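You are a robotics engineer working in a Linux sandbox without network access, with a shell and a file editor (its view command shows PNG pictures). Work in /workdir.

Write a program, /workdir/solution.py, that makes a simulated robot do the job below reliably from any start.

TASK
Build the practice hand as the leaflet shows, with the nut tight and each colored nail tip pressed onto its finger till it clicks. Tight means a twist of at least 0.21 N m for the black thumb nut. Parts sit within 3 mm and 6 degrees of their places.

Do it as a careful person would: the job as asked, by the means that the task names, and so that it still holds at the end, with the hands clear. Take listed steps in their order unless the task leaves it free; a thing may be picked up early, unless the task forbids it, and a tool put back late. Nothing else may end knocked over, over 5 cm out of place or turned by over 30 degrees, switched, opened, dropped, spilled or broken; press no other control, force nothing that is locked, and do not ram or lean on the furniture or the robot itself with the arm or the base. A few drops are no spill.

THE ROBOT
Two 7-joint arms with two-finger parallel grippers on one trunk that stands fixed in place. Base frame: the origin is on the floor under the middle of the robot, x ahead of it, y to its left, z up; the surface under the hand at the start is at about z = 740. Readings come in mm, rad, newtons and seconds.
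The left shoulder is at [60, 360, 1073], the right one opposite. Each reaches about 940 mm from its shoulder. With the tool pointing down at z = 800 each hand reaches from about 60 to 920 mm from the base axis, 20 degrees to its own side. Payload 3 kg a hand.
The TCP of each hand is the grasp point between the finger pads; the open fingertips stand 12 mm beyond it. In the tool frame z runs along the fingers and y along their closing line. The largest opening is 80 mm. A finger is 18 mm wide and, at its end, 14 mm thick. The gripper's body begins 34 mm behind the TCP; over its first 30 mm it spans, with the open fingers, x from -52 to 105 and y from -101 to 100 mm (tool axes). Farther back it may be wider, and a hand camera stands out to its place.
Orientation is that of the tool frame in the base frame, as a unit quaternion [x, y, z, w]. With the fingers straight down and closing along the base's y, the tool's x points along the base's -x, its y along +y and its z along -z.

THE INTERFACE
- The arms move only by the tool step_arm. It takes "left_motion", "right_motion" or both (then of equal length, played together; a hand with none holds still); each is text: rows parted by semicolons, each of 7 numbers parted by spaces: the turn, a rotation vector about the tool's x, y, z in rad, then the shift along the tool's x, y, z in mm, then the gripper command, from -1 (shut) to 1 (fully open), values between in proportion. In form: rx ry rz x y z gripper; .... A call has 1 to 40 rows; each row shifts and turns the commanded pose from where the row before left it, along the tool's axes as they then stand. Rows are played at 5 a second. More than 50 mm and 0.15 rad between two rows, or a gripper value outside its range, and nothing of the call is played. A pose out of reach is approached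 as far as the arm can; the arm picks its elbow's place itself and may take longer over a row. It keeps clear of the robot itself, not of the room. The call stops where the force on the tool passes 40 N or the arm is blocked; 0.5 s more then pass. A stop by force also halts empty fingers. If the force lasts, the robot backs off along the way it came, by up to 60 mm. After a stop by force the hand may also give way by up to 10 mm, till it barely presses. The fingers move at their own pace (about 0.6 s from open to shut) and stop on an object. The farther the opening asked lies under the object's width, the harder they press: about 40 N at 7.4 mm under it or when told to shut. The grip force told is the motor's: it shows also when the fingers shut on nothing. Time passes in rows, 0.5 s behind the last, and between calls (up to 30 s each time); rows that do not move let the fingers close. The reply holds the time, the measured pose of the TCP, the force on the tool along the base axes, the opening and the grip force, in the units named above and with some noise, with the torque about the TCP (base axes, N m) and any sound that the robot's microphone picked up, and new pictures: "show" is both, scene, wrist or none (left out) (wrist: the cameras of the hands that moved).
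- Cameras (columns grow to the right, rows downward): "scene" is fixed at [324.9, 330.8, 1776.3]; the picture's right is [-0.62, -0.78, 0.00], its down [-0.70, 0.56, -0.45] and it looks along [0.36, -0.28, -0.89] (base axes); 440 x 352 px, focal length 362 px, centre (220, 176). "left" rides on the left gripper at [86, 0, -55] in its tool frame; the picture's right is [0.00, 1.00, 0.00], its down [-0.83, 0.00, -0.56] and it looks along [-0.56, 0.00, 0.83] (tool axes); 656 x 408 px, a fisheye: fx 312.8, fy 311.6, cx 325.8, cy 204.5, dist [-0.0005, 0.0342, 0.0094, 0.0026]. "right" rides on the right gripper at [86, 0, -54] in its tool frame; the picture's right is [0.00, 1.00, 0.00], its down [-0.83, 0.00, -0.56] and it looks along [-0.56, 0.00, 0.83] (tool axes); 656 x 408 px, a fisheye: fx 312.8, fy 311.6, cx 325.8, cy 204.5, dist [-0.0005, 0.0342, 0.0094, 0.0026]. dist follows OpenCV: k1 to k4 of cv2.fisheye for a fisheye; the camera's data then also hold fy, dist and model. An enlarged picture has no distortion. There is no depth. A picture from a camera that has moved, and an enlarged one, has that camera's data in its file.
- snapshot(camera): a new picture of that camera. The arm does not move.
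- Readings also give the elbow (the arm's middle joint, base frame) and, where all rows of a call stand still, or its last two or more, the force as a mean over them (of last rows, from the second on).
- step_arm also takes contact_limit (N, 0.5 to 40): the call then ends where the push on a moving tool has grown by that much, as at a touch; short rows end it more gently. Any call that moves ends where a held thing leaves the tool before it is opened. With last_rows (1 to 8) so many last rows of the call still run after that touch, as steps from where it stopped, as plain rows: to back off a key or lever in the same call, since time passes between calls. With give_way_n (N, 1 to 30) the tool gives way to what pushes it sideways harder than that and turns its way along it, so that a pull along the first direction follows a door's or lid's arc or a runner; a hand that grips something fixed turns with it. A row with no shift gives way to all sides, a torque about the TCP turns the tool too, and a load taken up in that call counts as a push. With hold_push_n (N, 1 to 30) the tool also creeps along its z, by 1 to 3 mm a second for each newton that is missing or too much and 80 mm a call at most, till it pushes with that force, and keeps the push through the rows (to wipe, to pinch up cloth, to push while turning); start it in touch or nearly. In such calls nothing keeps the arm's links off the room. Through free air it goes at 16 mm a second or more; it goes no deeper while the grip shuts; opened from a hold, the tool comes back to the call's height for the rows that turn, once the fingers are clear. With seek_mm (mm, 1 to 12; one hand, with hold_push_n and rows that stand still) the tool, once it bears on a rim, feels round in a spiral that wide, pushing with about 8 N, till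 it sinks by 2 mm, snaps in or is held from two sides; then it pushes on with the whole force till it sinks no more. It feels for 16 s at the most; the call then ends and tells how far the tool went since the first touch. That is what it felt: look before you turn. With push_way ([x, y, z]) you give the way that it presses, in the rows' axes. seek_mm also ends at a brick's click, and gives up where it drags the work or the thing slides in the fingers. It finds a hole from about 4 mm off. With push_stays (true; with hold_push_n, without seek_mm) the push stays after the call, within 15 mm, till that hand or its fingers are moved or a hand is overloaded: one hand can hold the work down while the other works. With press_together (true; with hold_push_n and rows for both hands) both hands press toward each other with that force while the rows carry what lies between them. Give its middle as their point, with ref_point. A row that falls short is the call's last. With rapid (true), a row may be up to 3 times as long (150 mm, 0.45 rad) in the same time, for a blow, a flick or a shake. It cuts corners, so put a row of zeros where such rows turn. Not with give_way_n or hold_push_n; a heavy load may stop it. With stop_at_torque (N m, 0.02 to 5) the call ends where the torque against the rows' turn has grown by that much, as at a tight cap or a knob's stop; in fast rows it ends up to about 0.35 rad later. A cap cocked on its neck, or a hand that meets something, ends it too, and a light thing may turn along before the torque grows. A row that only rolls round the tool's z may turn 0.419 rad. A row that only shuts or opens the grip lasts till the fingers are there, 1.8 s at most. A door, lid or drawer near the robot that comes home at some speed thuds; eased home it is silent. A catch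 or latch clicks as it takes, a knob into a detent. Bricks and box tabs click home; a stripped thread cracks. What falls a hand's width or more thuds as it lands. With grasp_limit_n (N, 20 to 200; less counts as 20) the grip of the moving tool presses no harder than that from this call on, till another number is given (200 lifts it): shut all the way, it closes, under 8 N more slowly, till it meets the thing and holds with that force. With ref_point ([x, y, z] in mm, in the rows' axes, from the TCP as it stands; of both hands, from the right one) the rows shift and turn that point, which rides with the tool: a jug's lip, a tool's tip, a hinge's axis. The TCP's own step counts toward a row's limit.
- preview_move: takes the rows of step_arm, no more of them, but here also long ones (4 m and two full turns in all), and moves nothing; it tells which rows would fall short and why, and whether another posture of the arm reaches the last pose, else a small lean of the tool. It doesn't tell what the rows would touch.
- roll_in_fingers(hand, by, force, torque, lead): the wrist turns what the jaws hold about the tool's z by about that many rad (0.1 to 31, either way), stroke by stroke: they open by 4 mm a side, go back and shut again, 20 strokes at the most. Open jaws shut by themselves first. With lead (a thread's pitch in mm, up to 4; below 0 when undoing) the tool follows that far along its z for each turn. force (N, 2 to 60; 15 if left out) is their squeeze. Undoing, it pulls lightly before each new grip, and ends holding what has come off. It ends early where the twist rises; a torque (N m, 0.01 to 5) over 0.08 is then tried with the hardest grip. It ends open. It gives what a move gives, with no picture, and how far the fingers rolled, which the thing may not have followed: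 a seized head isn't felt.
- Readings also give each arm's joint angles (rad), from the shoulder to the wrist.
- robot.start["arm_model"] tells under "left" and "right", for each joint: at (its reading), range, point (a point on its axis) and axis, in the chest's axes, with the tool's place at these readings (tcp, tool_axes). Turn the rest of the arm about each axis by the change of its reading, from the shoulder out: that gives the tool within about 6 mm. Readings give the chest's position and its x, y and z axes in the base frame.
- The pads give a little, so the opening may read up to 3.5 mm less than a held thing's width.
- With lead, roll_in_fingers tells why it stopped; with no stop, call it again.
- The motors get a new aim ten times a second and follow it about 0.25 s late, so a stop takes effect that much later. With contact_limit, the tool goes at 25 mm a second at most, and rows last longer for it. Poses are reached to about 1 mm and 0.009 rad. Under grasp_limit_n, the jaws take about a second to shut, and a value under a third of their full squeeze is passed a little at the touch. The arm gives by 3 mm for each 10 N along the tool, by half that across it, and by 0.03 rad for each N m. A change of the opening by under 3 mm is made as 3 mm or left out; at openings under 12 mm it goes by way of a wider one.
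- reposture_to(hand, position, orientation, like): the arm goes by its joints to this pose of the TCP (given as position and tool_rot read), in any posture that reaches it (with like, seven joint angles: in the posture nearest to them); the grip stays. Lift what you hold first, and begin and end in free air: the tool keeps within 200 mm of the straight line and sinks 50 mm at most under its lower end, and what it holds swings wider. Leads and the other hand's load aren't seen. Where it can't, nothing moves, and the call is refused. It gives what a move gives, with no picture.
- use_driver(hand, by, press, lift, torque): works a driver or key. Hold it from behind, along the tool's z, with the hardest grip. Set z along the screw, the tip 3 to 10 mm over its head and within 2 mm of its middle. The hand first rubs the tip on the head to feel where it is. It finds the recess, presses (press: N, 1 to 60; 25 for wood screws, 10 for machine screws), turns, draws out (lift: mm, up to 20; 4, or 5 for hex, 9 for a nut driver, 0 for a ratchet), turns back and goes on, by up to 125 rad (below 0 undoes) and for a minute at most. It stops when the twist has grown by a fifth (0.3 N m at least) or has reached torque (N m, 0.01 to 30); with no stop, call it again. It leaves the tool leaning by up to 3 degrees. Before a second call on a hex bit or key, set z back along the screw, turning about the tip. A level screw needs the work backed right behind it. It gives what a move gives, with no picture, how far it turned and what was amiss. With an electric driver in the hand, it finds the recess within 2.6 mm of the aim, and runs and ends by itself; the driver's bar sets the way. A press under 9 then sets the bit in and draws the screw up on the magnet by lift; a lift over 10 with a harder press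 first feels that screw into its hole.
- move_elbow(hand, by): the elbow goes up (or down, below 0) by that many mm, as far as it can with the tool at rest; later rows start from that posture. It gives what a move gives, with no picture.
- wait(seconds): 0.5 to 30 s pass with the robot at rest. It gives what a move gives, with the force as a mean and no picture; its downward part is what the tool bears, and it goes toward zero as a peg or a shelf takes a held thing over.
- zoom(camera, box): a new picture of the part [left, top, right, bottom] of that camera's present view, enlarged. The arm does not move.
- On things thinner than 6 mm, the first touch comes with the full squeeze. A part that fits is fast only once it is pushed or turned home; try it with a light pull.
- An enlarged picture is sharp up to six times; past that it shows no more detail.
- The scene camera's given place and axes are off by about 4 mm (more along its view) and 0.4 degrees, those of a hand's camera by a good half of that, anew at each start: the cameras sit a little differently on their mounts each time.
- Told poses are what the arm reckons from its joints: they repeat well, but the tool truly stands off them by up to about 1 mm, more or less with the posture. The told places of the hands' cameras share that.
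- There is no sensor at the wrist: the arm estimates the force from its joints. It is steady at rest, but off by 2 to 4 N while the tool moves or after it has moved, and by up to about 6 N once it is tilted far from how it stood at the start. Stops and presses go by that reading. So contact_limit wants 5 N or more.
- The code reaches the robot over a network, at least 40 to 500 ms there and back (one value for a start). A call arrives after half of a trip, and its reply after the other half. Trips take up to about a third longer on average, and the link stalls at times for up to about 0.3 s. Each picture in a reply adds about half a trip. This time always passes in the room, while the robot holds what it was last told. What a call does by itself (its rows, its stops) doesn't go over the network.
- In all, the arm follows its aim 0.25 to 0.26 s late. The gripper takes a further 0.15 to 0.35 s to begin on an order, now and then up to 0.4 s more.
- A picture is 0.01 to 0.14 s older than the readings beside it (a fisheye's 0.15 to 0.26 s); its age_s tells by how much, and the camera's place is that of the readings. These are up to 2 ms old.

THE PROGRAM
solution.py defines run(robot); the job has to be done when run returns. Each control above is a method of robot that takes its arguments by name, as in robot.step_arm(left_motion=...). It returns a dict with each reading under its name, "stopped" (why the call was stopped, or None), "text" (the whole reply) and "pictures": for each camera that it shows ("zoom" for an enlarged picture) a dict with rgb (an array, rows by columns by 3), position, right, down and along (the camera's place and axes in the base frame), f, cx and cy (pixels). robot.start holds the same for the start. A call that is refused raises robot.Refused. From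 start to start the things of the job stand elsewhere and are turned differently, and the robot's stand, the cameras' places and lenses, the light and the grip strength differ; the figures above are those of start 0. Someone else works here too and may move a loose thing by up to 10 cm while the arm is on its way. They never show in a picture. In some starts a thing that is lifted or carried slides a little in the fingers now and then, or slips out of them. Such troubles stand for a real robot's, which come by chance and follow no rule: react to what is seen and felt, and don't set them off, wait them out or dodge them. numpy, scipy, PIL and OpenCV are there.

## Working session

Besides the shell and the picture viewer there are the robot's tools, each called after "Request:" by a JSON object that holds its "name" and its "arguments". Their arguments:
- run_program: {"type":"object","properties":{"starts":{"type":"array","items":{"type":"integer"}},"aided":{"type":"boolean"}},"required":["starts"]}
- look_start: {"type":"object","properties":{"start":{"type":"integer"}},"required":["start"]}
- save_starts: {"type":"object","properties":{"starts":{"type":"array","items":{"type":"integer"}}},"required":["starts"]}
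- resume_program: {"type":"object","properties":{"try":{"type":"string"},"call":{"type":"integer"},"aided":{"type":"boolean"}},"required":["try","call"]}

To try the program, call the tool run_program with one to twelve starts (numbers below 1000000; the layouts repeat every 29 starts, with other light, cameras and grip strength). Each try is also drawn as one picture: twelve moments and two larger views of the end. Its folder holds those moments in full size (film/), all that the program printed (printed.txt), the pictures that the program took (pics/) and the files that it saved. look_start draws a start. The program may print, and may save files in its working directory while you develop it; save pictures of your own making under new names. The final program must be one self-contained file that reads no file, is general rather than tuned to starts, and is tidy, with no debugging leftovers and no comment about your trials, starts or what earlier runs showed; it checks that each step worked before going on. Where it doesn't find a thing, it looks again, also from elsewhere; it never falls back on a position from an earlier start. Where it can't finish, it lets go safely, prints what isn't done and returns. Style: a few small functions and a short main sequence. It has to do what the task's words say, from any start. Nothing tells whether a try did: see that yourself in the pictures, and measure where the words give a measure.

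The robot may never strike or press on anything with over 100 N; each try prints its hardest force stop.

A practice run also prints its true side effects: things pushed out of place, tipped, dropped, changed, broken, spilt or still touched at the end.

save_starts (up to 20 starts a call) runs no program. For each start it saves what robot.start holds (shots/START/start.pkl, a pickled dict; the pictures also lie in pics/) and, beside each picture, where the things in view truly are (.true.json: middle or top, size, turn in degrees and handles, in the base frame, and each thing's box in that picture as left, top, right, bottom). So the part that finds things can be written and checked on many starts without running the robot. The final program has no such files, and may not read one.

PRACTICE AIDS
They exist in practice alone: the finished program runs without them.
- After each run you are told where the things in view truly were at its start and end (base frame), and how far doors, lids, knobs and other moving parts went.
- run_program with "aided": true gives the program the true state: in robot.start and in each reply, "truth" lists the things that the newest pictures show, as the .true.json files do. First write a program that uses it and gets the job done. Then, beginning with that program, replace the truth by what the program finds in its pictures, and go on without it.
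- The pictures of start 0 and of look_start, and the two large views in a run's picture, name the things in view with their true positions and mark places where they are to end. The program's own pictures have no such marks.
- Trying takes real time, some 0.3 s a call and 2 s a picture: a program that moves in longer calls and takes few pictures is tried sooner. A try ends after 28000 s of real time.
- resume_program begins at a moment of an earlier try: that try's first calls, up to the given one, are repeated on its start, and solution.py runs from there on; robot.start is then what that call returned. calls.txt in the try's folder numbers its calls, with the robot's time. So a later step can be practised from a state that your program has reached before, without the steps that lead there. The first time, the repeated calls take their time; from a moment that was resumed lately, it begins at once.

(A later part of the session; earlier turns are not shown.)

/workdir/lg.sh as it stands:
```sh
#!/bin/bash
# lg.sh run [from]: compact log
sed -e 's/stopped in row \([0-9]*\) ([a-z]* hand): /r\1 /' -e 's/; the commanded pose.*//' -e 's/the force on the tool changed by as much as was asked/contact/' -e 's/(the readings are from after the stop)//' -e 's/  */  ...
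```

Request:
{"name": "run_program", "arguments": {"starts": [110,111,112,113,114,115,116,117,118,119,120,121], "aided": true}}

```text
start 110: the program ran to its end; ended at 1573 s after 595 calls; force stops 0; side effects: none; picture: runs/042_start110/film.png
truly, at the start (base frame, mm): practice hand palm middle [493.0, 243.0, 749.0], turned -97.0 degrees; practice hand cover middle [549.0, 440.0, 746.0], turned 141.0 degrees; practice thumb middle [484.0, -140.0, 749.0], turned 162.0 degrees; practice index finger middle [643.0, -225.0, 749.0], turned 47.0 degrees; practice middle finger middle [662.0, -114.0, 749.0], turned -161.0 degrees; practice ring finger middle [534.0, -28.0, 749.0], turned -74.0 degrees; practice little finger middle [656.0, -383.0, 749.0], turned 177.0 degrees; black thumb nut middle [765.0, 564.0, 748.0], turned -70.0 degrees; teal nail tip middle [688.0, 397.0, 762.0], turned -90.0 degrees; red nail tip middle [688.0, 532.0, 762.0], turned -90.0 degrees; pink nail tip middle [688.0, 442.0, 762.0], turned -90.0 degrees; purple nail tip middle [688.0, 352.0, 762.0], turned -90.0 degrees; orange nail tip middle [688.0, 487.0, 762.0], turned -90.0 degrees; nail tip holder middle [690.0, 442.0, 751.0], turned -90.0 degrees
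truly, at the end (base frame, mm): practice hand palm middle [695.0, 110.0, 771.0], turned -89.0 degrees; practice hand cover middle [695.0, 109.0, 786.0], turned -89.0 degrees; practice thumb middle [673.0, 166.0, 775.0], turned -148.0 degrees; practice index finger middle [623.0, 152.0, 775.0], turned -113.0 degrees; practice middle finger middle [616.0, 124.0, 775.0], turned -98.0 degrees; practice ring finger middle [620.0, 94.0, 775.0], turned -81.0 degrees; practice little finger middle [630.0, 66.0, 775.0], turned -64.0 degrees; black thumb nut middle [691.0, 110.0, 801.0], turned -118.0 degrees; teal nail tip middle [656.0, 198.0, 782.0], turned -147.0 degrees; red nail tip middle [582.0, 167.0, 782.0], turned -112.0 degrees; pink nail tip middle [594.0, 145.0, 770.0], turned 65.0 degrees; purple nail tip middle [576.0, 87.0, 782.0], turned -80.0 degrees; orange nail tip middle [595.0, 52.0, 782.0], turned -65.0 degrees; nail tip holder middle [690.0, 441.0, 751.0], turned -90.0 degrees
middle: it has been moved; looking for it again
middle: it slipped out of the jaws; looking for it again
red: it slipped out of the jaws; looking for it again
teal: it slipped out of the jaws; looking for it again
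orange: it slipped out of the jaws; looking for it again
orange: it slipped out of the jaws; looking for it again
purple: it slipped out of the jaws; looking for it again
purple: it slipped out of the jaws; looking for it again
pink: it slipped out of the jaws; looking for it again
FAILED pink Failed('there is no way to get at it') @ run:1649 > insist:1516 > build_in:1484 > pick:1338 > draw_out:1274

start 111: the program ran to its end; ended at 1275 s after 529 calls; force stops 0; side effects: none; picture: runs/042_start111/film.png
truly, at the start (base frame, mm): practice hand palm middle [566.0, 250.0, 749.0], turned 86.0 degrees; practice hand cover middle [528.0, 420.0, 746.0], turned 170.0 degrees; practice thumb middle [826.0, -17.0, 749.0], turned -50.0 degrees; practice index finger middle [620.0, -304.0, 749.0], turned -153.0 degrees; practice middle finger middle [728.0, -232.0, 749.0], turned -156.0 degrees; practice ring finger middle [494.0, -103.0, 749.0], turned -126.0 degrees; practice little finger middle [659.0, -80.0, 749.0], turned 103.0 degrees; black thumb nut middle [630.0, 495.0, 748.0], turned -43.0 degrees; teal nail tip middle [786.0, 326.0, 762.0], turned -79.0 degrees; red nail tip middle [760.0, 458.0, 762.0], turned -79.0 degrees; pink nail tip middle [778.0, 370.0, 762.0], turned -79.0 degrees; purple nail tip middle [795.0, 282.0, 762.0], turned -79.0 degrees; orange nail tip middle [769.0, 414.0, 762.0], turned -79.0 degrees; leaflet middle [993.0, 53.0, 873.0], turned -85.0 degrees; nail tip holder middle [779.0, 370.0, 751.0], turned -79.0 degrees
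truly, at the end (base frame, mm): practice hand palm middle [695.0, 60.0, 771.0], turned -90.0 degrees; practice hand cover middle [695.0, 60.0, 786.0], turned -90.0 degrees; practice thumb middle [673.0, 116.0, 775.0], turned -148.0 degrees; practice index finger middle [623.0, 102.0, 775.0], turned -112.0 degrees; practice middle finger middle [616.0, 73.0, 775.0], turned -96.0 degrees; practice ring finger middle [620.0, 44.0, 775.0], turned -80.0 degrees; practice little finger middle [630.0, 17.0, 775.0], turned -64.0 degrees; black thumb nut middle [691.0, 60.0, 801.0], turned -83.0 degrees; teal nail tip middle [657.0, 149.0, 782.0], turned -148.0 degrees; red nail tip middle [582.0, 117.0, 782.0], turned -113.0 degrees; pink nail tip middle [569.0, 78.0, 782.0], turned -96.0 degrees; purple nail tip middle [576.0, 37.0, 782.0], turned -82.0 degrees; orange nail tip middle [595.0, 4.0, 782.0], turned -64.0 degrees
red: it slipped out of the jaws; looking for it again
teal: it slipped out of the jaws; looking for it again
orange: it slipped out of the jaws; looking for it again
purple: it slipped out of the jaws; looking for it again
pink: it slipped out of the jaws; looking for it again

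start 112: the program ran to its end; ended at 1297 s after 481 calls; force stops 1, the hardest at 40 N; side effects: none; picture: runs/042_start112/film.png
truly, at the start (base frame, mm): practice hand palm middle [637.0, 135.0, 749.0], turned 75.0 degrees; practice hand cover middle [442.0, 235.0, 746.0], turned 34.0 degrees; practice thumb middle [439.0, -275.0, 749.0], turned 161.0 degrees; practice index finger middle [599.0, -439.0, 749.0], turned 117.0 degrees; practice middle finger middle [720.0, -315.0, 749.0], turned 46.0 degrees; practice ring finger middle [618.0, -219.0, 749.0], turned -43.0 degrees; practice little finger middle [613.0, -351.0, 749.0], turned 36.0 degrees; black thumb nut middle [798.0, 462.0, 748.0], turned 34.0 degrees; teal nail tip middle [760.0, 211.0, 762.0], turned -102.0 degrees; red nail tip middle [789.0, 343.0, 762.0], turned -102.0 degrees; pink nail tip middle [770.0, 255.0, 762.0], turned -102.0 degrees; purple nail tip middle [750.0, 167.0, 762.0], turned -102.0 degrees; orange nail tip middle [779.0, 299.0, 762.0], turned -102.0 degrees; nail tip holder middle [771.0, 255.0, 751.0], turned -102.0 degrees
truly, at the end (base frame, mm): practice hand palm middle [695.0, -40.0, 771.0], turned -91.0 degrees; practice hand cover middle [694.0, -40.0, 786.0], turned -91.0 degrees; practice thumb middle [674.0, 17.0, 775.0], turned -148.0 degrees; practice index finger middle [624.0, 4.0, 775.0], turned -113.0 degrees; practice middle finger middle [617.0, -26.0, 775.0], turned -96.0 degrees; practice ring finger middle [620.0, -55.0, 775.0], turned -80.0 degrees; practice little finger middle [630.0, -83.0, 775.0], turned -62.0 degrees; black thumb nut middle [691.0, -40.0, 801.0], turned -29.0 degrees; teal nail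 tip middle [657.0, 49.0, 782.0], turned -147.0 degrees; red nail tip middle [583.0, 19.0, 782.0], turned -113.0 degrees; pink nail tip middle [570.0, -21.0, 782.0], turned -95.0 degrees; purple nail tip middle [599.0, -77.0, 770.0], turned -65.0 degrees; orange nail tip middle [595.0, -97.0, 782.0], turned -64.0 degrees
palm: something is in the way of the jaws; looking for it again
red: it slipped out of the jaws; looking for it again
orange: it slipped out of the jaws; looking for it again
purple: it slipped out of the jaws; looking for it again
FAILED purple Failed('there is no way to get at it') @ run:1649 > insist:1516 > build_in:1484 > pick:1338 > draw_out:1274
pink: it slipped out of the jaws; looking for it again

start 113: the program ran to its end; ended at 2254 s after 808 calls; force stops 0; side effects: none; picture: runs/042_start113/film.png
truly, at the start (base frame, mm): practice hand palm middle [595.0, 220.0, 749.0], turned -90.0 degrees; practice hand cover middle [502.0, 379.0, 746.0], turned 21.0 degrees; practice thumb middle [591.0, -467.0, 749.0], turned 79.0 degrees; practice index finger middle [528.0, -325.0, 749.0], turned -69.0 degrees; practice middle finger middle [726.0, -146.0, 749.0], turned 20.0 degrees; practice ring finger middle [525.0, -163.0, 749.0], turned -116.0 degrees; practice little finger middle [781.0, -265.0, 749.0], turned 114.0 degrees; black thumb nut middle [416.0, 177.0, 748.0], turned -46.0 degrees; teal nail tip middle [708.0, 228.0, 762.0], turned -84.0 degrees; red nail tip middle [693.0, 362.0, 762.0], turned -84.0 degrees; pink nail tip middle [703.0, 273.0, 762.0], turned -84.0 degrees; purple nail tip middle [713.0, 183.0, 762.0], turned -84.0 degrees; orange nail tip middle [698.0, 317.0, 762.0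], turned -84.0 degrees; nail tip holder middle [705.0, 273.0, 751.0], turned -84.0 degrees
truly, at the end (base frame, mm): practice hand palm middle [645.0, 10.0, 771.0], turned -90.0 degrees; practice hand cover middle [644.0, 9.0, 786.0], turned -90.0 degrees; practice thumb middle [623.0, 67.0, 775.0], turned -148.0 degrees; practice index finger middle [573.0, 53.0, 775.0], turned -112.0 degrees; practice middle finger middle [566.0, 24.0, 775.0], turned -97.0 degrees; practice ring finger middle [569.0, -6.0, 775.0], turned -80.0 degrees; practice little finger middle [580.0, -33.0, 775.0], turned -63.0 degrees; black thumb nut middle [641.0, 10.0, 801.0], turned -100.0 degrees; teal nail tip middle [607.0, 99.0, 782.0], turned -147.0 degrees; red nail tip middle [532.0, 67.0, 782.0], turned -112.0 degrees; pink nail tip middle [519.0, 29.0, 782.0], turned -96.0 degrees; purple nail tip middle [526.0, -13.0, 782.0], turned -80.0 degrees; orange nail tip middle [545.0, -46.0, 782.0], turned -65.0 degrees; nail tip holder middle [705.0, 273.0, 751.0], turned -84.0 degrees
thumb: it slipped out of the jaws; looking for it again
ring: it has been moved; looking for it again
red: it slipped out of the jaws; looking for it again
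red: it has slid in the jaws; looking for it again
orange: it slipped out of the jaws; looking for it again
purple: it slipped out of the jaws; looking for it again
purple: it slipped out of the jaws; looking for it again
purple: it slipped out of the jaws; looking for it again
pink: it slipped out of the jaws; looking for it again

start 114: the program ran to its end; ended at 1628 s after 624 calls; force stops 0; side effects: none; picture: runs/042_start114/film.png
truly, at the start (base frame, mm): practice hand palm middle [598.0, 160.0, 749.0], turned -120.0 degrees; practice hand cover middle [603.0, 337.0, 746.0], turned -130.0 degrees; practice thumb middle [754.0, -471.0, 749.0], turned 143.0 degrees; practice index finger middle [483.0, -422.0, 749.0], turned -179.0 degrees; practice middle finger middle [773.0, -170.0, 749.0], turned 99.0 degrees; practice ring finger middle [821.0, -70.0, 749.0], turned -5.0 degrees; practice little finger middle [633.0, -329.0, 749.0], turned -16.0 degrees; black thumb nut middle [754.0, 425.0, 748.0], turned -160.0 degrees; teal nail tip middle [759.0, 171.0, 762.0], turned -114.0 degrees; red nail tip middle [813.0, 295.0, 762.0], turned -114.0 degrees; pink nail tip middle [777.0, 212.0, 762.0], turned -114.0 degrees; purple nail tip middle [741.0, 130.0, 762.0], turned -114.0 degrees; orange nail tip middle [795.0, 254.0, 762.0], turned -114.0 degrees; nail tip holder middle [778.0, 212.0, 751.0], turned -114.0 degrees
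truly, at the end (base frame, mm): practice hand palm middle [694.0, -40.0, 771.0], turned -89.0 degrees; practice hand cover middle [695.0, -41.0, 786.0], turned -90.0 degrees; practice thumb middle [672.0, 17.0, 775.0], turned -149.0 degrees; practice index finger middle [622.0, 3.0, 775.0], turned -112.0 degrees; practice middle finger middle [615.0, -26.0, 775.0], turned -96.0 degrees; practice ring finger middle [619.0, -56.0, 775.0], turned -79.0 degrees; practice little finger middle [629.0, -83.0, 775.0], turned -63.0 degrees; black thumb nut middle [691.0, -40.0, 801.0], turned 140.0 degrees; teal nail tip middle [656.0, 49.0, 782.0], turned -148.0 degrees; red nail tip middle [581.0, 17.0, 782.0], turned -112.0 degrees; pink nail tip middle [568.0, -21.0, 782.0], turned -96.0 degrees; purple nail tip middle [575.0, -64.0, 782.0], turned -79.0 degrees; orange nail tip middle [595.0, -97.0, 782.0], turned -64.0 degrees
red: it slipped out of the jaws; looking for it again
orange: it slipped out of the jaws; looking for it again
purple: it slipped out of the jaws; looking for it again
pink: it slipped out of the jaws; looking for it again

start 115: the program ran to its end; ended at 1648 s after 624 calls; force stops 0; side effects: none; picture: runs/042_start115/film.png
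truly, at the start (base frame, mm): practice hand palm middle [551.0, 222.0, 749.0], turned 40.0 degrees; practice hand cover middle [557.0, 404.0, 746.0], turned 120.0 degrees; practice thumb middle [711.0, -470.0, 749.0], turned -155.0 degrees; practice index finger middle [695.0, -339.0, 749.0], turned -130.0 degrees; practice middle finger middle [685.0, -236.0, 749.0], turned 105.0 degrees; practice ring finger middle [571.0, -174.0, 749.0], turned -85.0 degrees; practice little finger middle [467.0, -115.0, 749.0], turned -56.0 degrees; black thumb nut middle [685.0, 177.0, 748.0], turned 113.0 degrees; teal nail tip middle [776.0, 188.0, 762.0], turned -96.0 degrees; red nail tip middle [791.0, 323.0, 762.0], turned -96.0 degrees; pink nail tip middle [781.0, 233.0, 762.0], turned -96.0 degrees; purple nail tip middle [771.0, 144.0, 762.0], turned -96.0 degrees; orange nail tip middle [786.0, 278.0, 762.0], turned -96.0 degrees
truly, at the end (base frame, mm): practice hand palm middle [695.0, -40.0, 771.0], turned -90.0 degrees; practice hand cover middle [694.0, -41.0, 786.0], turned -90.0 degrees; practice thumb middle [673.0, 17.0, 775.0], turned -147.0 degrees; practice index finger middle [623.0, 3.0, 775.0], turned -113.0 degrees; practice middle finger middle [616.0, -26.0, 775.0], turned -96.0 degrees; practice ring finger middle [620.0, -55.0, 775.0], turned -80.0 degrees; practice little finger middle [630.0, -83.0, 775.0], turned -62.0 degrees; black thumb nut middle [691.0, -40.0, 801.0], turned 70.0 degrees; teal nail tip middle [656.0, 49.0, 782.0], turned -146.0 degrees; red nail tip middle [583.0, 18.0, 782.0], turned -114.0 degrees; pink nail tip middle [570.0, -21.0, 782.0], turned -97.0 degrees; purple nail tip middle [576.0, -63.0, 782.0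], turned -80.0 degrees; orange nail tip middle [596.0, -98.0, 782.0], turned -64.0 degrees
red: it slipped out of the jaws; looking for it again
teal: it slipped out of the jaws; looking for it again
orange: it slipped out of the jaws; looking for it again
purple: it slipped out of the jaws; looking for it again
pink: it slipped out of the jaws; looking for it again

start 116: the program ran to its end; ended at 1413 s after 542 calls; force stops 0; side effects: none; picture: runs/042_start116/film.png
truly, at the start (base frame, mm): practice hand palm middle [651.0, 340.0, 749.0], turned -58.0 degrees; practice hand cover middle [454.0, 380.0, 746.0], turned 32.0 degrees; practice thumb middle [714.0, -290.0, 749.0], turned -86.0 degrees; practice index finger middle [836.0, -197.0, 749.0], turned 58.0 degrees; practice middle finger middle [476.0, 71.0, 749.0], turned 111.0 degrees; practice ring finger middle [648.0, -68.0, 749.0], turned 35.0 degrees; practice little finger middle [518.0, -66.0, 749.0], turned -120.0 degrees; black thumb nut middle [627.0, 461.0, 748.0], turned -142.0 degrees; teal nail tip middle [768.0, 325.0, 762.0], turned -90.0 degrees; red nail tip middle [768.0, 460.0, 762.0], turned -90.0 degrees; pink nail tip middle [768.0, 370.0, 762.0], turned -90.0 degrees; purple nail tip middle [768.0, 280.0, 762.0], turned -90.0 degrees; orange nail tip middle [768.0, 415.0, 762.0], turned -90.0 degrees
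truly, at the end (base frame, mm): practice hand palm middle [695.0, 110.0, 771.0], turned -90.0 degrees; practice hand cover middle [694.0, 110.0, 786.0], turned -90.0 degrees; practice thumb middle [673.0, 166.0, 775.0], turned -149.0 degrees; practice index finger middle [623.0, 152.0, 775.0], turned -112.0 degrees; practice middle finger middle [616.0, 123.0, 775.0], turned -96.0 degrees; practice ring finger middle [618.0, 94.0, 775.0], turned -81.0 degrees; practice little finger middle [629.0, 67.0, 775.0], turned -63.0 degrees; black thumb nut middle [691.0, 110.0, 801.0], turned 178.0 degrees; teal nail tip middle [657.0, 199.0, 782.0], turned -149.0 degrees; red nail tip middle [582.0, 166.0, 782.0], turned -112.0 degrees; pink nail tip middle [569.0, 128.0, 782.0], turned -96.0 degrees; purple nail tip middle [608.0, 76.0, 770.0], turned 116.0 degrees; orange nail tip middle [595.0, 52.0, 782.0], turned -63.0 degrees
red: it slipped out of the jaws; looking for it again
orange: it slipped out of the jaws; looking for it again
purple: it slipped out of the jaws; looking for it again
FAILED purple Failed('there is no way to get at it') @ run:1649 > insist:1516 > build_in:1484 > pick:1338 > draw_out:1274
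pink: it slipped out of the jaws; looking for it again

start 117: the program ran to its end; ended at 1884 s after 765 calls; force stops 0; side effects: none; picture: runs/042_start117/film.png
truly, at the start (base frame, mm): practice hand palm middle [551.0, 94.0, 749.0], turned 6.0 degrees; practice hand cover middle [666.0, 377.0, 746.0], turned -15.0 degrees; practice thumb middle [856.0, -60.0, 749.0], turned -10.0 degrees; practice index finger middle [593.0, -258.0, 749.0], turned -13.0 degrees; practice middle finger middle [860.0, -430.0, 749.0], turned 63.0 degrees; practice ring finger middle [847.0, -167.0, 749.0], turned 172.0 degrees; practice little finger middle [467.0, -301.0, 749.0], turned 138.0 degrees; black thumb nut middle [644.0, 122.0, 748.0], turned -122.0 degrees; teal nail tip middle [823.0, 156.0, 762.0], turned -101.0 degrees; red nail tip middle [849.0, 289.0, 762.0], turned -101.0 degrees; pink nail tip middle [832.0, 200.0, 762.0], turned -101.0 degrees; purple nail tip middle [815.0, 112.0, 762.0], turned -101.0 degrees; orange nail tip middle [840.0, 245.0, 762.0], turned -101.0 degrees; nail tip holder middle [833.0, 200.0, 751.0], turned -101.0 degrees
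truly, at the end (base frame, mm): practice hand palm middle [745.0, -90.0, 771.0], turned -89.0 degrees; practice hand cover middle [745.0, -91.0, 786.0], turned -88.0 degrees; practice thumb middle [723.0, -33.0, 775.0], turned -148.0 degrees; practice index finger middle [672.0, -48.0, 775.0], turned -112.0 degrees; practice middle finger middle [666.0, -77.0, 775.0], turned -96.0 degrees; practice ring finger middle [670.0, -106.0, 775.0], turned -81.0 degrees; practice little finger middle [680.0, -134.0, 775.0], turned -64.0 degrees; black thumb nut middle [741.0, -90.0, 801.0], turned -119.0 degrees; teal nail tip middle [706.0, -1.0, 782.0], turned -147.0 degrees; red nail tip middle [631.0, -34.0, 782.0], turned -112.0 degrees; pink nail tip middle [608.0, -58.0, 764.0], turned -88.0 degrees; purple nail tip middle [626.0, -112.0, 782.0], turned -81.0 degrees; orange nail tip middle [645.0, -147.0, 782.0], turned -65.0 degrees
red: it slipped out of the jaws; looking for it again
teal: it slipped out of the jaws; looking for it again
orange: it slipped out of the jaws; looking for it again
purple: it slipped out of the jaws; looking for it again
pink: it slipped out of the jaws; looking for it again
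FAILED pink Failed('it is nowhere to be seen') @ run:1649 > insist:1516 > build_in:1484 > pick:1325 > find:973

start 118: the program ran to its end; ended at 1747 s after 691 calls; force stops 0; side effects: none; picture: runs/042_start118/film.png
truly, at the start (base frame, mm): practice hand palm middle [631.0, 260.0, 749.0], turned 112.0 degrees; practice hand cover middle [628.0, 445.0, 746.0], turned 23.0 degrees; practice thumb middle [687.0, -191.0, 749.0], turned -88.0 degrees; practice index finger middle [654.0, -418.0, 749.0], turned -76.0 degrees; practice middle finger middle [839.0, -288.0, 749.0], turned -42.0 degrees; practice ring finger middle [660.0, -118.0, 749.0], turned -56.0 degrees; practice little finger middle [645.0, -296.0, 749.0], turned 139.0 degrees; black thumb nut middle [840.0, 479.0, 748.0], turned 25.0 degrees; teal nail tip middle [793.0, 234.0, 762.0], turned -92.0 degrees; red nail tip middle [797.0, 369.0, 762.0], turned -92.0 degrees; pink nail tip middle [794.0, 279.0, 762.0], turned -92.0 degrees; purple nail tip middle [792.0, 189.0, 762.0], turned -92.0 degrees; orange nail tip middle [796.0, 324.0, 762.0], turned -92.0 degrees; nail tip holder middle [796.0, 279.0, 751.0], turned -92.0 degrees
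truly, at the end (base frame, mm): practice hand palm middle [745.0, 9.0, 771.0], turned -90.0 degrees; practice hand cover middle [744.0, 9.0, 786.0], turned -90.0 degrees; practice thumb middle [723.0, 66.0, 775.0], turned -148.0 degrees; practice index finger middle [672.0, 52.0, 775.0], turned -112.0 degrees; practice middle finger middle [666.0, 23.0, 775.0], turned -96.0 degrees; practice ring finger middle [670.0, -7.0, 775.0], turned -80.0 degrees; practice little finger middle [679.0, -33.0, 775.0], turned -64.0 degrees; black thumb nut middle [741.0, 10.0, 801.0], turned -23.0 degrees; teal nail tip middle [706.0, 98.0, 782.0], turned -146.0 degrees; red nail tip middle [631.0, 66.0, 782.0], turned -112.0 degrees; pink nail tip middle [619.0, 28.0, 782.0], turned -97.0 degrees; purple nail tip middle [626.0, -13.0, 782.0], turned -81.0 degrees; orange nail tip middle [644.0, -47.0, 782.0], turned -64.0 degrees
little: it slipped out of the jaws; looking for it again
middle: it slipped out of the jaws; looking for it again
nut: it has been moved; looking for it again
red: it slipped out of the jaws; looking for it again
orange: it slipped out of the jaws; looking for it again
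purple: it slipped out of the jaws; looking for it again
pink: it slipped out of the jaws; looking for it again
pink: the jaws did not get it; looking for it again

start 119: the program ran to its end; ended at 1493 s after 614 calls; force stops 0; side effects: none; picture: runs/042_start119/film.png
truly, at the start (base frame, mm): practice hand palm middle [434.0, 287.0, 749.0], turned -8.0 degrees; practice hand cover middle [417.0, 431.0, 746.0], turned 174.0 degrees; practice thumb middle [561.0, -388.0, 749.0], turned 10.0 degrees; practice index finger middle [714.0, -257.0, 749.0], turned 101.0 degrees; practice middle finger middle [469.0, -241.0, 749.0], turned 21.0 degrees; practice ring finger middle [681.0, -133.0, 749.0], turned -8.0 degrees; practice little finger middle [572.0, -232.0, 749.0], turned -7.0 degrees; black thumb nut middle [849.0, 385.0, 748.0], turned 91.0 degrees; teal nail tip middle [675.0, 337.0, 762.0], turned -84.0 degrees; red nail tip middle [662.0, 471.0, 762.0], turned -84.0 degrees; pink nail tip middle [671.0, 381.0, 762.0], turned -84.0 degrees; purple nail tip middle [680.0, 292.0, 762.0], turned -84.0 degrees; orange nail tip middle [667.0, 426.0, 762.0], turned -84.0 degrees; nail tip holder middle [673.0, 382.0, 751.0], turned -84.0 degrees; leaflet middle [920.0, -59.0, 873.0], turned -92.0 degrees
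truly, at the end (base frame, mm): practice hand palm middle [645.0, 60.0, 771.0], turned -89.0 degrees; practice hand cover middle [644.0, 59.0, 786.0], turned -90.0 degrees; practice thumb middle [623.0, 116.0, 775.0], turned -148.0 degrees; practice index finger middle [573.0, 103.0, 775.0], turned -113.0 degrees; practice middle finger middle [566.0, 73.0, 775.0], turned -96.0 degrees; practice ring finger middle [570.0, 44.0, 775.0], turned -80.0 degrees; practice little finger middle [580.0, 17.0, 775.0], turned -64.0 degrees; black thumb nut middle [641.0, 60.0, 801.0], turned 56.0 degrees; teal nail tip middle [606.0, 149.0, 782.0], turned -148.0 degrees; red nail tip middle [532.0, 117.0, 782.0], turned -113.0 degrees; pink nail tip middle [519.0, 78.0, 782.0], turned -96.0 degrees; purple nail tip middle [526.0, 37.0, 782.0], turned -81.0 degrees; orange nail tip middle [545.0, 3.0, 782.0], turned -65.0 degrees; nail tip holder middle [673.0, 382.0, 751.0], turned -84.0 degrees
ring: it slipped out of the jaws; looking for it again
cover: it slipped out of the jaws; looking for it again
red: it slipped out of the jaws; looking for it again
orange: it slipped out of the jaws; looking for it again
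purple: it slipped out of the jaws; looking for it again
pink: it slipped out of the jaws; looking for it again

start 120: the program ran to its end; ended at 1660 s after 631 calls; force stops 2, the hardest at 40 N; side effects: none; picture: runs/042_start120/film.png
truly, at the start (base frame, mm): practice hand palm middle [627.0, 140.0, 749.0], turned -122.0 degrees; practice hand cover middle [609.0, 302.0, 746.0], turned -154.0 degrees; practice thumb middle [636.0, -228.0, 749.0], turned 166.0 degrees; practice index finger middle [807.0, -131.0, 749.0], turned 35.0 degrees; practice middle finger middle [552.0, -275.0, 749.0], turned 12.0 degrees; practice ring finger middle [794.0, -407.0, 749.0], turned 170.0 degrees; practice little finger middle [515.0, -404.0, 749.0], turned -109.0 degrees; black thumb nut middle [686.0, 440.0, 748.0], turned 108.0 degrees; teal nail tip middle [804.0, 180.0, 762.0], turned -101.0 degrees; red nail tip middle [830.0, 313.0, 762.0], turned -101.0 degrees; pink nail tip middle [813.0, 224.0, 762.0], turned -101.0 degrees; purple nail tip middle [796.0, 136.0, 762.0], turned -101.0 degrees; orange nail tip middle [822.0, 268.0, 762.0], turned -101.0 degrees; nail tip holder middle [815.0, 224.0, 751.0], turned -101.0 degrees
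truly, at the end (base frame, mm): practice hand palm middle [695.0, -40.0, 771.0], turned -90.0 degrees; practice hand cover middle [695.0, -41.0, 786.0], turned -90.0 degrees; practice thumb middle [673.0, 17.0, 775.0], turned -148.0 degrees; practice index finger middle [623.0, 2.0, 775.0], turned -112.0 degrees; practice middle finger middle [616.0, -27.0, 775.0], turned -95.0 degrees; practice ring finger middle [619.0, -55.0, 775.0], turned -80.0 degrees; practice little finger middle [630.0, -83.0, 775.0], turned -62.0 degrees; black thumb nut middle [691.0, -40.0, 801.0], turned 49.0 degrees; teal nail tip middle [657.0, 49.0, 782.0], turned -148.0 degrees; red nail tip middle [581.0, 16.0, 782.0], turned -111.0 degrees; pink nail tip middle [569.0, -22.0, 782.0], turned -96.0 degrees; purple nail tip middle [576.0, -62.0, 782.0], turned -81.0 degrees; orange nail tip middle [596.0, -97.0, 782.0], turned -63.0 degrees
red: it slipped out of the jaws; looking for it again
red: it has been moved; looking for it again
orange: it slipped out of the jaws; looking for it again
purple: it slipped out of the jaws; looking for it again
purple: the jaws did not get it; looking for it again
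pink: it slipped out of the jaws; looking for it again

start 121: the program ran to its end; ended at 1393 s after 544 calls; force stops 0; side effects: none; picture: runs/042_start121/film.png
truly, at the start (base frame, mm): practice hand palm middle [611.0, 450.0, 749.0], turned -86.0 degrees; practice hand cover middle [557.0, 304.0, 746.0], turned -53.0 degrees; practice thumb middle [762.0, -287.0, 749.0], turned -4.0 degrees; practice index finger middle [435.0, -386.0, 749.0], turned 62.0 degrees; practice middle finger middle [620.0, -292.0, 749.0], turned -5.0 degrees; practice ring finger middle [739.0, -181.0, 749.0], turned 135.0 degrees; practice little finger middle [677.0, -528.0, 749.0], turned -25.0 degrees; black thumb nut middle [483.0, 182.0, 748.0], turned 15.0 degrees; teal nail tip middle [790.0, 167.0, 762.0], turned -89.0 degrees; red nail tip middle [788.0, 302.0, 762.0], turned -89.0 degrees; pink nail tip middle [789.0, 212.0, 762.0], turned -89.0 degrees; purple nail tip middle [790.0, 122.0, 762.0], turned -89.0 degrees; orange nail tip middle [789.0, 257.0, 762.0], turned -89.0 degrees; nail tip holder middle [791.0, 212.0, 751.0], turned -89.0 degrees
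truly, at the end (base frame, mm): practice hand palm middle [695.0, -40.0, 771.0], turned -90.0 degrees; practice hand cover middle [694.0, -41.0, 786.0], turned -90.0 degrees; practice thumb middle [673.0, 17.0, 775.0], turned -148.0 degrees; practice index finger middle [623.0, 3.0, 775.0], turned -112.0 degrees; practice middle finger middle [616.0, -27.0, 775.0], turned -95.0 degrees; practice ring finger middle [619.0, -56.0, 775.0], turned -79.0 degrees; practice little finger middle [630.0, -83.0, 775.0], turned -62.0 degrees; black thumb nut middle [691.0, -40.0, 801.0], turned -38.0 degrees; teal nail tip middle [656.0, 49.0, 782.0], turned -147.0 degrees; red nail tip middle [582.0, 17.0, 782.0], turned -112.0 degrees; pink nail tip middle [569.0, -22.0, 782.0], turned -95.0 degrees; purple nail tip middle [576.0, -63.0, 782.0], turned -81.0 degrees; orange nail tip middle [596.0, -98.0, 782.0], turned -63.0 degrees
red: it slipped out of the jaws; looking for it again
teal: it slipped out of the jaws; looking for it again
orange: it slipped out of the jaws; looking for it again
purple: it slipped out of the jaws; looking for it again
pink: it slipped out of the jaws; looking for it again
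```

```bash
cd /workdir && cp old/final041.py solution.py; grep -c INJECT runs/042_*/log.txt | tr '\n' ' '; echo; for s in 110 112 116; do echo == $s; ./lg.sh 042_start$s | grep -E "INJECT|EXAMINE|DRAG|touch|dragged|TRUTH (pink|purple)|EXC|TRANSFER" | grep -B14 EXC | cut -c1-200; done; echo == 117; ./lg.sh 042_start117 | grep -E "INJECT|EXAMINE|DRAG|touch|dragged|TRUTH pink|EXC|TRANSFER|colour" | sed -n '/INJECT pink/,$p' | cut -c1-200
```

```text
runs/042_start110/log.txt:4 runs/042_start111/log.txt:5 runs/042_start112/log.txt:4 runs/042_start113/log.txt:4 runs/042_start114/log.txt:4 runs/042_start115/log.txt:5 runs/042_start116/log.txt:4 runs/042_start117/log.txt:5 runs/042_start118/log.txt:4 runs/042_start119/log.txt:4 runs/042_start120/log.txt:4 runs/042_start121/log.txt:5 
== 110
[532] EXAMINE purple [501.12 41.49 740.17 0. -0. 146.45] sup 0.97 1.00 []
[532] TRUTH purple mine-true [ 0.52 -0.09 -0.01] yaw -0.5 tilt 0 true [506.0, 38.0, 744.0] 57.0 [740.0, 747.0]
[537] TRUTH purple mine-true [ 1.03 -0.27 0.6 ] yaw -0.6 tilt 0 true [506.0, 38.0, 744.0] 57.0 [740.0, 747.0]
[547] EXAMINE purple [492.24 90.71 740.17 0. 0. 154.95] sup 0.98 1.00 []
[547] TRUTH purple mine-true [ 0.1 -0.04 -0.01] yaw -0.1 tilt 0 true [498.0, 88.0, 744.0] 65.0 [740.0, 747.0]
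[552] TRUTH purple mine-true [ 0.67 -0.29 0.44] yaw -0.5 tilt 0 true [498.0, 88.0, 744.0] 65.0 [740.0, 747.0]
[557] TRUTH purple mine-true [-1.16 -0.23 1.35] yaw -0.1 tilt 0 true [575.0, 87.0, 808.0] -80.0 [805.0, 812.0]
[565] TRUTH purple mine-true [-1.26 -0.84 1.36] yaw -0.5 tilt 1 true [576.0, 86.0, 782.0] -79.0 [778.0, 786.0]
[568] TRUTH purple mine-true [-1.88 -0.62 1.47] yaw -0.4 tilt 1 true [576.0, 87.0, 782.0] -80.0 [778.0, 786.0]
[572] TRUTH purple mine-true [-0.99 -0.03 1.23] yaw -0.1 tilt 0 true [576.0, 87.0, 782.0] -80.0 [779.0, 786.0]
[580] TRUTH pink mine-true [-1.13 0.09 0.56] yaw -0.2 tilt 0 true [688.0, 441.0, 762.0] -90.0 [758.0, 765.0]
[585] INJECT pink [-3.05 9.42 0.25 0. 0. -0.99] [573.5 139.37 805.75 0.11 -0.34 -9.06]
[593] EXAMINE pink [587.85 148.01 766.65 0. 0. 155.65] sup 1.00 0.99 []
[593] TRUTH pink mine-true [-0.25 0.34 0.48] yaw 0.6 tilt 0 true [594.0, 145.0, 770.0] 65.0 [766.0, 773.0]
[593] EXC Failed('there is no way to get at it') @ run:1649 > insist:1516 > build_in:1484 > pick:1338 > draw_out:1274
== 112
[40] EXAMINE palm [627.04 195.93 740.32 0. -0. 167.27] sup 0.99 0.99 []
[148] TRANSFER ring right roll 0 grip [-64. 0. 14. 0. 0. 0.] there [ 0. -0. 0. 0. 0. 0.] open 29
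[266] INJECT red [ -0.86 -4.46 3.07 0. 0. -18.66] [585.35 11.18 808.63 0.23 -0.12 -40.86]
[274] EXAMINE red [493.92 -65.58 740.32 0. 0. -43.06] sup 0.98 0.93 []
[339] INJECT orange [-3.62 14.63 1.45 0. 0. 7.24] [591.5 -80.64 806.1 -0.35 -1.28 33.82]
[348] EXAMINE orange [590.83 -79.51 766.25 0. 0. 31.65] sup 0.97 1.00 []
[348] DRAG orange left press 2 pose [585.88 -83.22 787.87 -7.07 -26.38 -29.44] way [-34.64 -20. 0. ]
[351] touch [0.12 1.02 0.73]
[352] dragged [-35.18 -18.78 -1.07] [-2.4, -0.2, 1.6]
[362] EXAMINE orange [573.76 -91.67 766.18 -0. 0. 32.45] sup 0.99 1.00 []
[397] TRUTH purple mine-true [-0.72 1.12 0.38] yaw -0.3 tilt 0 true [750.0, 167.0, 762.0] -102.0 [758.0, 765.0]
[402] INJECT purple [ 5.26 -2.88 2.18 0. 0. 0.45] [588.57 -61.68 807.74 0.23 0.34 10.33]
[411] EXAMINE purple [604.83 -75.17 766.64 0. -0. 25.89] sup 0.97 0.99 []
[411] TRUTH purple mine-true [ 0. -1. 0.47] yaw 0.9 tilt 0 true [599.0, -77.0, 770.0] -65.0 [766.0, 773.0]
[411] EXC Failed('there is no way to get at it') @ run:1649 > insist:1516 > build_in:1484 > pick:1338 > draw_out:1274
== 116
[305] EXAMINE red [462.84 13.91 740.06 0. -0. 179.57] sup 0.99 1.00 []
[365] INJECT orange [-6.35 -8.13 4.48 0. 0. -2.58] [598.54 44.57 809.19 0. -0.69 25.29]
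[373] EXAMINE orange [615.79 13.83 740.06 0. -0. 69.16] sup 0.96 0.99 []
[373] TRANSFER orange right roll 0 grip [-3.37 0. 12.49 0. -3. 0. ] there [ 0.12 -0.09 2. 0.79 0. 14.98] open 33
[392] EXAMINE orange [614.18 -35.27 740.06 -0. 0. 89.36] sup 0.98 0.99 []
[425] TRUTH purple mine-true [-0.93 -0.39 0.19] yaw 0.0 tilt 0 true [768.0, 280.0, 762.0] -90.0 [758.0, 765.0]
[429] INJECT purple [ 1.4 -9.93 3.55 0. 0. 2.58] [584.41 77.55 807.64 0.23 0.69 12.97]
[437] EXAMINE purple [ 599.87 80.24 773.54 24.26 57.9 -116.31] sup 0.99 1.00 []
[437] TRUTH purple mine-true [0.06 0.6 0.78] yaw -11.5 tilt 51 true [604.0, 80.0, 779.0] 155.0 [765.0, 793.0]
[437] DRAG purple left press 2 pose [597.31 82.41 798.2 0. 0. -15. ] way [-34.64 -20. 0. ]
[439] touch [-0.11 0.29 -2.9 ]
[440] dragged [-33.91 -19.41 -5. ] [0.6, -1.3, -1.9]
[448] EXAMINE purple [ 603.06 74.04 766.23 -0. -0. -153.79] sup 0.99 0.99 []
[448] TRUTH purple mine-true [0.87 0.9 0.06] yaw 0.2 tilt 0 true [608.0, 76.0, 770.0] 116.0 [766.0, 773.0]
[448] EXC Failed('there is no way to get at it') @ run:1649 > insist:1516 > build_in:1484 > pick:1338 > draw_out:1274
== 117
[559] INJECT pink [ 4.66 14.08 2.6 0. 0. 23.77] [629.71 -56.68 807.84 0. -0.69 18.64]
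[566] colour 0.71
[568] EXAMINE pink [628.17 -55.04 766.68 0. 0. 9.53] sup 0.98 1.00 []
[568] TRUTH pink mine-true [-2.22 -0.11 0.51] yaw 0.5 tilt 0 true [624.0, -56.0, 770.0] -81.0 [766.0, 773.0]
[568] DRAG pink left press 2 pose [607.13 -55.61 785.21 0. 0. -15. ] way [-38.64 10.35 0. ]
[571] touch [ 0.47 -0.49 -1.21]
[572] dragged [-39.53 10.41 -6.61] [2.4, -1.3, -0.5]
[579] colour 0.71
[581] EXAMINE pink [626.98 -54.53 766.68 0. 0. 11.61] sup 0.96 1.00 []
[581] TRUTH pink mine-true [-2.37 1.16 0.51] yaw 0.6 tilt 0 true [623.0, -57.0, 770.0] -79.0 [766.0, 773.0]
[581] DRAG pink left press 2 pose [606.03 -55.62 785.21 0. 0. -15. ] way [-38.64 10.35 0. ]
[584] touch [ 1.07 0.02 -0.61]
[585] dragged [-38.13 10.62 -3.21] [1.3, 0.1, 0.6]
[593] colour 0.77
[595] EXAMINE pink [623.47 -55.22 766.68 0. 0. 12.57] sup 0.98 1.00 []
[595] TRUTH pink mine-true [-2.85 0.37 0.51] yaw 0.6 tilt 0 true [620.0, -57.0, 770.0] -78.0 [766.0, 773.0]
[595] DRAG pink left press 2 pose [611.09 -53.12 786.46 0. 0. -30. ] way [-38.64 10.35 0. ]
[598] touch [ 0.91 -0.28 -0.76]
[599] dragged [-37.59 10.82 -2.56] [2.5, 0.4, 0.6]
[606] colour 0.76
[608] EXAMINE pink [619.83 -55.14 766.68 0. 0. 13.5 ] sup 0.99 1.00 []
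[608] TRUTH pink mine-true [-2.46 0.35 0.51] yaw 0.5 tilt 0 true [616.0, -57.0, 770.0] -77.0 [766.0, 773.0]
[608] DRAG pink left press 2 pose [606.77 -54.83 786.46 0. 0. -15. ] way [-38.64 10.35 0. ]
[611] touch [ 0.33 -0.17 -0.96]
[612] dragged [-38.97 10.33 -2.26] [3.4, 0.6, 0.9]
[619] colour 0.82
[621] EXAMINE pink [620.98 -51.27 753.19 0. -0. 21.95] sup 0.96 0.79 ['stand']
[621] TRUTH pink mine-true [ 6.97 4.31 -6.98] yaw 20.0 tilt 71 true [608.0, -58.0, 764.0] -88.0 [750.0, 778.0]
[626] colour 0.86
[628] EXAMINE pink [618.65 -50.19 752.95 8.58 13.42 29.26] sup 0.96 0.66 ['stand']
[628] TRUTH pink mine-true [ 6.16 4.26 -6.18] yaw 27.4 tilt 71 true [608.0, -58.0, 764.0] -88.0 [750.0, 778.0]
[633] colour 0.87
[635] EXAMINE pink [617.31 -51.31 753.31 9.02 15.87 29.39] sup 0.98 0.60 ['stand']
[635] TRUTH pink mine-true [ 5.05 3.13 -5.63] yaw 27.6 tilt 71 true [608.0, -58.0, 764.0] -88.0 [750.0, 778.0]
[640] colour 0.87
[642] EXAMINE pink [617.31 -50.75 753.23 8.32 15.74 30.24] sup 0.97 0.64 ['stand']
[642] TRUTH pink mine-true [ 5.07 3.66 -5.7 ] yaw 28.5 tilt 71 true [608.0, -58.0, 764.0] -88.0 [750.0, 778.0]
[647] colour 0.87
[649] EXAMINE pink [616.92 -50.79 753.46 8.23 17.63 30.64] sup 1.00 0.70 ['stand']
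[649] TRUTH pink mine-true [ 4.88 3.63 -5.31] yaw 28.9 tilt 71 true [608.0, -58.0, 764.0] -88.0 [750.0, 778.0]
[655] colour 0.00
[661] colour 0.00
[667] colour 0.00
[682] colour 0.80
[684] EXAMINE pink [618.4 -51. 753.04 9.86 13.14 26.42] sup 0.93 0.62 ['stand']
[684] TRUTH pink mine-true [ 5.75 3.61 -6.13] yaw 24.6 tilt 71 true [608.0, -58.0, 764.0] -88.0 [750.0, 778.0]
[689] colour 0.81
[691] EXAMINE pink [619.37 -49.72 752.34 9.01 8.49 31.38] sup 0.88 0.64 ['stand']
[691] TRUTH pink mine-true [ 6.6 4.45 -7.29] yaw 29.5 tilt 71 true [608.0, -58.0, 764.0] -88.0 [750.0, 778.0]
[696] colour 0.88
[698] EXAMINE pink [616.94 -54.97 753.69 -5.56 24.53 16.22] sup 0.98 0.65 ['stand']
[698] TRUTH pink mine-true [ 4.81 1.99 -4.11] yaw 14.5 tilt 71 true [608.0, -58.0, 764.0] -88.0 [750.0, 778.0]
[703] colour 0.71
[705] EXAMINE pink [612.18 -49.4 756.02 22.83 31.33 50.17] sup 0.86 0.81 ['stand']
[705] TRUTH pink mine-true [ 3.11 2.98 -3.1 ] yaw 50.1 tilt 71 true [608.0, -58.0, 764.0] -88.0 [750.0, 778.0]
[715] colour 0.79
[717] EXAMINE pink [619.27 -50.48 752.48 8.02 10.18 28.3 ] sup 0.95 0.65 ['stand']
[717] TRUTH pink mine-true [ 6.45 4.05 -6.91] yaw 26.4 tilt 71 true [608.0, -58.0, 764.0] -88.0 [750.0, 778.0]
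[722] colour 0.78
[724] EXAMINE pink [619.61 -50.06 752.37 8.76 8.85 29.44] sup 0.88 0.57 ['stand']
[724] TRUTH pink mine-true [ 6.75 4.3 -7.19] yaw 27.6 tilt 71 true [608.0, -58.0, 764.0] -88.0 [750.0, 778.0]
[729] colour 0.73
[731] EXAMINE pink [612.52 -46.68 750.95 27.46 36.34 47.36] sup 0.90 0.72 ['stand']
[731] TRUTH pink mine-true [ 3.79 5.62 -8.19] yaw 47.9 tilt 71 true [608.0, -58.0, 764.0] -88.0 [750.0, 778.0]
[741] colour 0.82
[743] EXAMINE pink [618.87 -50.96 752.71 8.23 11.78 27.11] sup 0.92 0.66 ['stand']
[743] TRUTH pink mine-true [ 6.11 3.69 -6.53] yaw 25.2 tilt 71 true [608.0, -58.0, 764.0] -88.0 [750.0, 778.0]
[748] colour 0.78
[750] EXAMINE pink [619.43 -49.83 752.52 9.48 9.5 30.34] sup 0.87 0.57 ['stand']
[750] TRUTH pink mine-true [ 6.69 4.41 -7.02] yaw 28.5 tilt 71 true [608.0, -58.0, 764.0] -88.0 [750.0, 778.0]
[755] colour 0.78
[757] EXAMINE pink [619.11 -54.64 752.9 -4.42 18.21 17.18] sup 0.92 0.71 ['stand']
[757] TRUTH pink mine-true [ 6.37 2.02 -5.41] yaw 15.3 tilt 71 true [608.0, -58.0, 764.0] -88.0 [750.0, 778.0]
[762] colour 0.70
[764] EXAMINE pink [613.83 -45.54 749.08 27.02 34.16 47.57] sup 0.88 0.58 ['stand']
[764] TRUTH pink mine-true [ 4.89 6.74 -10.13] yaw 47.9 tilt 71 true [608.0, -58.0, 764.0] -88.0 [750.0, 778.0]
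[764] EXC Failed('it is nowhere to be seen') @ run:1649 > insist:1516 > build_in:1484 > pick:1325 > find:973
```

```bash
cd /workdir && for s in 110 111 112 113 114 115 116 117 118 119 120 121; do echo == $s; ./lg.sh 042_start$s | sed -n '/INJECT/,$p' | grep -E "INJECT|EXAMINE|DRAG|EXC|TRANSFER|HAND|40 N|OFF" | awk '{ if ($2=="INJECT") printf "\n%s:", $3; else if ($2=="DRAG") printf " DRAG%s",$6; else if ($2=="EXAMINE") printf " ex"; else if ($3=="OFF") printf " ok"; else if ($2 ~ /HAND|TRANSFER|EXC/) printf " %s",$2; else printf " 40N%s",$1 }'; echo; done
```

```text
== 110

teal: ex DRAG2 ex DRAG2 ex DRAG2 ex TRANSFER ex ok
orange: ex DRAG2 ex TRANSFER ex ex ok
purple: ex TRANSFER ex ex ok
pink: ex EXC
== 111

red: ex HAND ex ok
teal: ex HAND ex ok
orange: ex ok
purple: ex ok
pink: ex DRAG2 ex ok
== 112

red: ex ok 40N[317] ok
orange: ex DRAG2 ex ok
purple: ex EXC
pink: ex TRANSFER ex ok
== 113

red: ex ex DRAG2 ex ex ex DRAG2 ex DRAG2 ex TRANSFER ex HAND ex HAND ex ok ok
orange: ex HAND ex ok
purple: ex ex HAND ex ex HAND ex ok
pink: ex HAND ex ok
== 114

red: ex ok ok
orange: ex DRAG2 ex DRAG2 ex DRAG2 ex DRAG2 ex DRAG2 ex DRAG2 ex DRAG2 ex ok
purple: ex HAND ex ok
pink: ex DRAG2 ex DRAG2 ex HAND ex ok
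== 115

red: ex ok
teal: ex HAND ex ok
orange: ex DRAG2 ex DRAG2 ex HAND ex ok
purple: ex HAND ex ok
pink: ex TRANSFER ex HAND ex ok
== 116

red: ex ex HAND ex ok ok
orange: ex TRANSFER ex ok
purple: ex DRAG2 ex EXC
pink: ex TRANSFER ex HAND ex ok
== 117

red: ex ok
teal: ex DRAG2 ex TRANSFER ex ok
orange: ex ok
purple: ex DRAG2 ex ok
pink: ex DRAG2 ex DRAG2 ex DRAG2 ex DRAG2 ex ex ex ex ex ex ex ex ex ex ex ex ex ex ex ex EXC
== 118

red: ex DRAG2 ex DRAG0 ex DRAG2 ex HAND ex ok ok
orange: ex DRAG2 ex TRANSFER ex HAND ex ok
purple: ex TRANSFER ex HAND ex ok
pink: ex TRANSFER ex ok
== 119

red: ex HAND ex ok ok
orange: ex TRANSFER ex ok
purple: ex DRAG2 ex DRAG2 ex TRANSFER ex HAND ex ok
pink: ex ok
== 120

red: ex HAND ex ex ok 40N[338] ok
orange: ex ok
purple: ex DRAG2 ex ex DRAG2 ex DRAG2 ex TRANSFER ex HAND 40Nstops 40N[516] ex ok
pink: ex HAND 40Nstops ex ok
== 121

red: ex TRANSFER ex ok
teal: ex HAND ex ok
orange: ex ok
purple: ex ok
pink: ex ok
```

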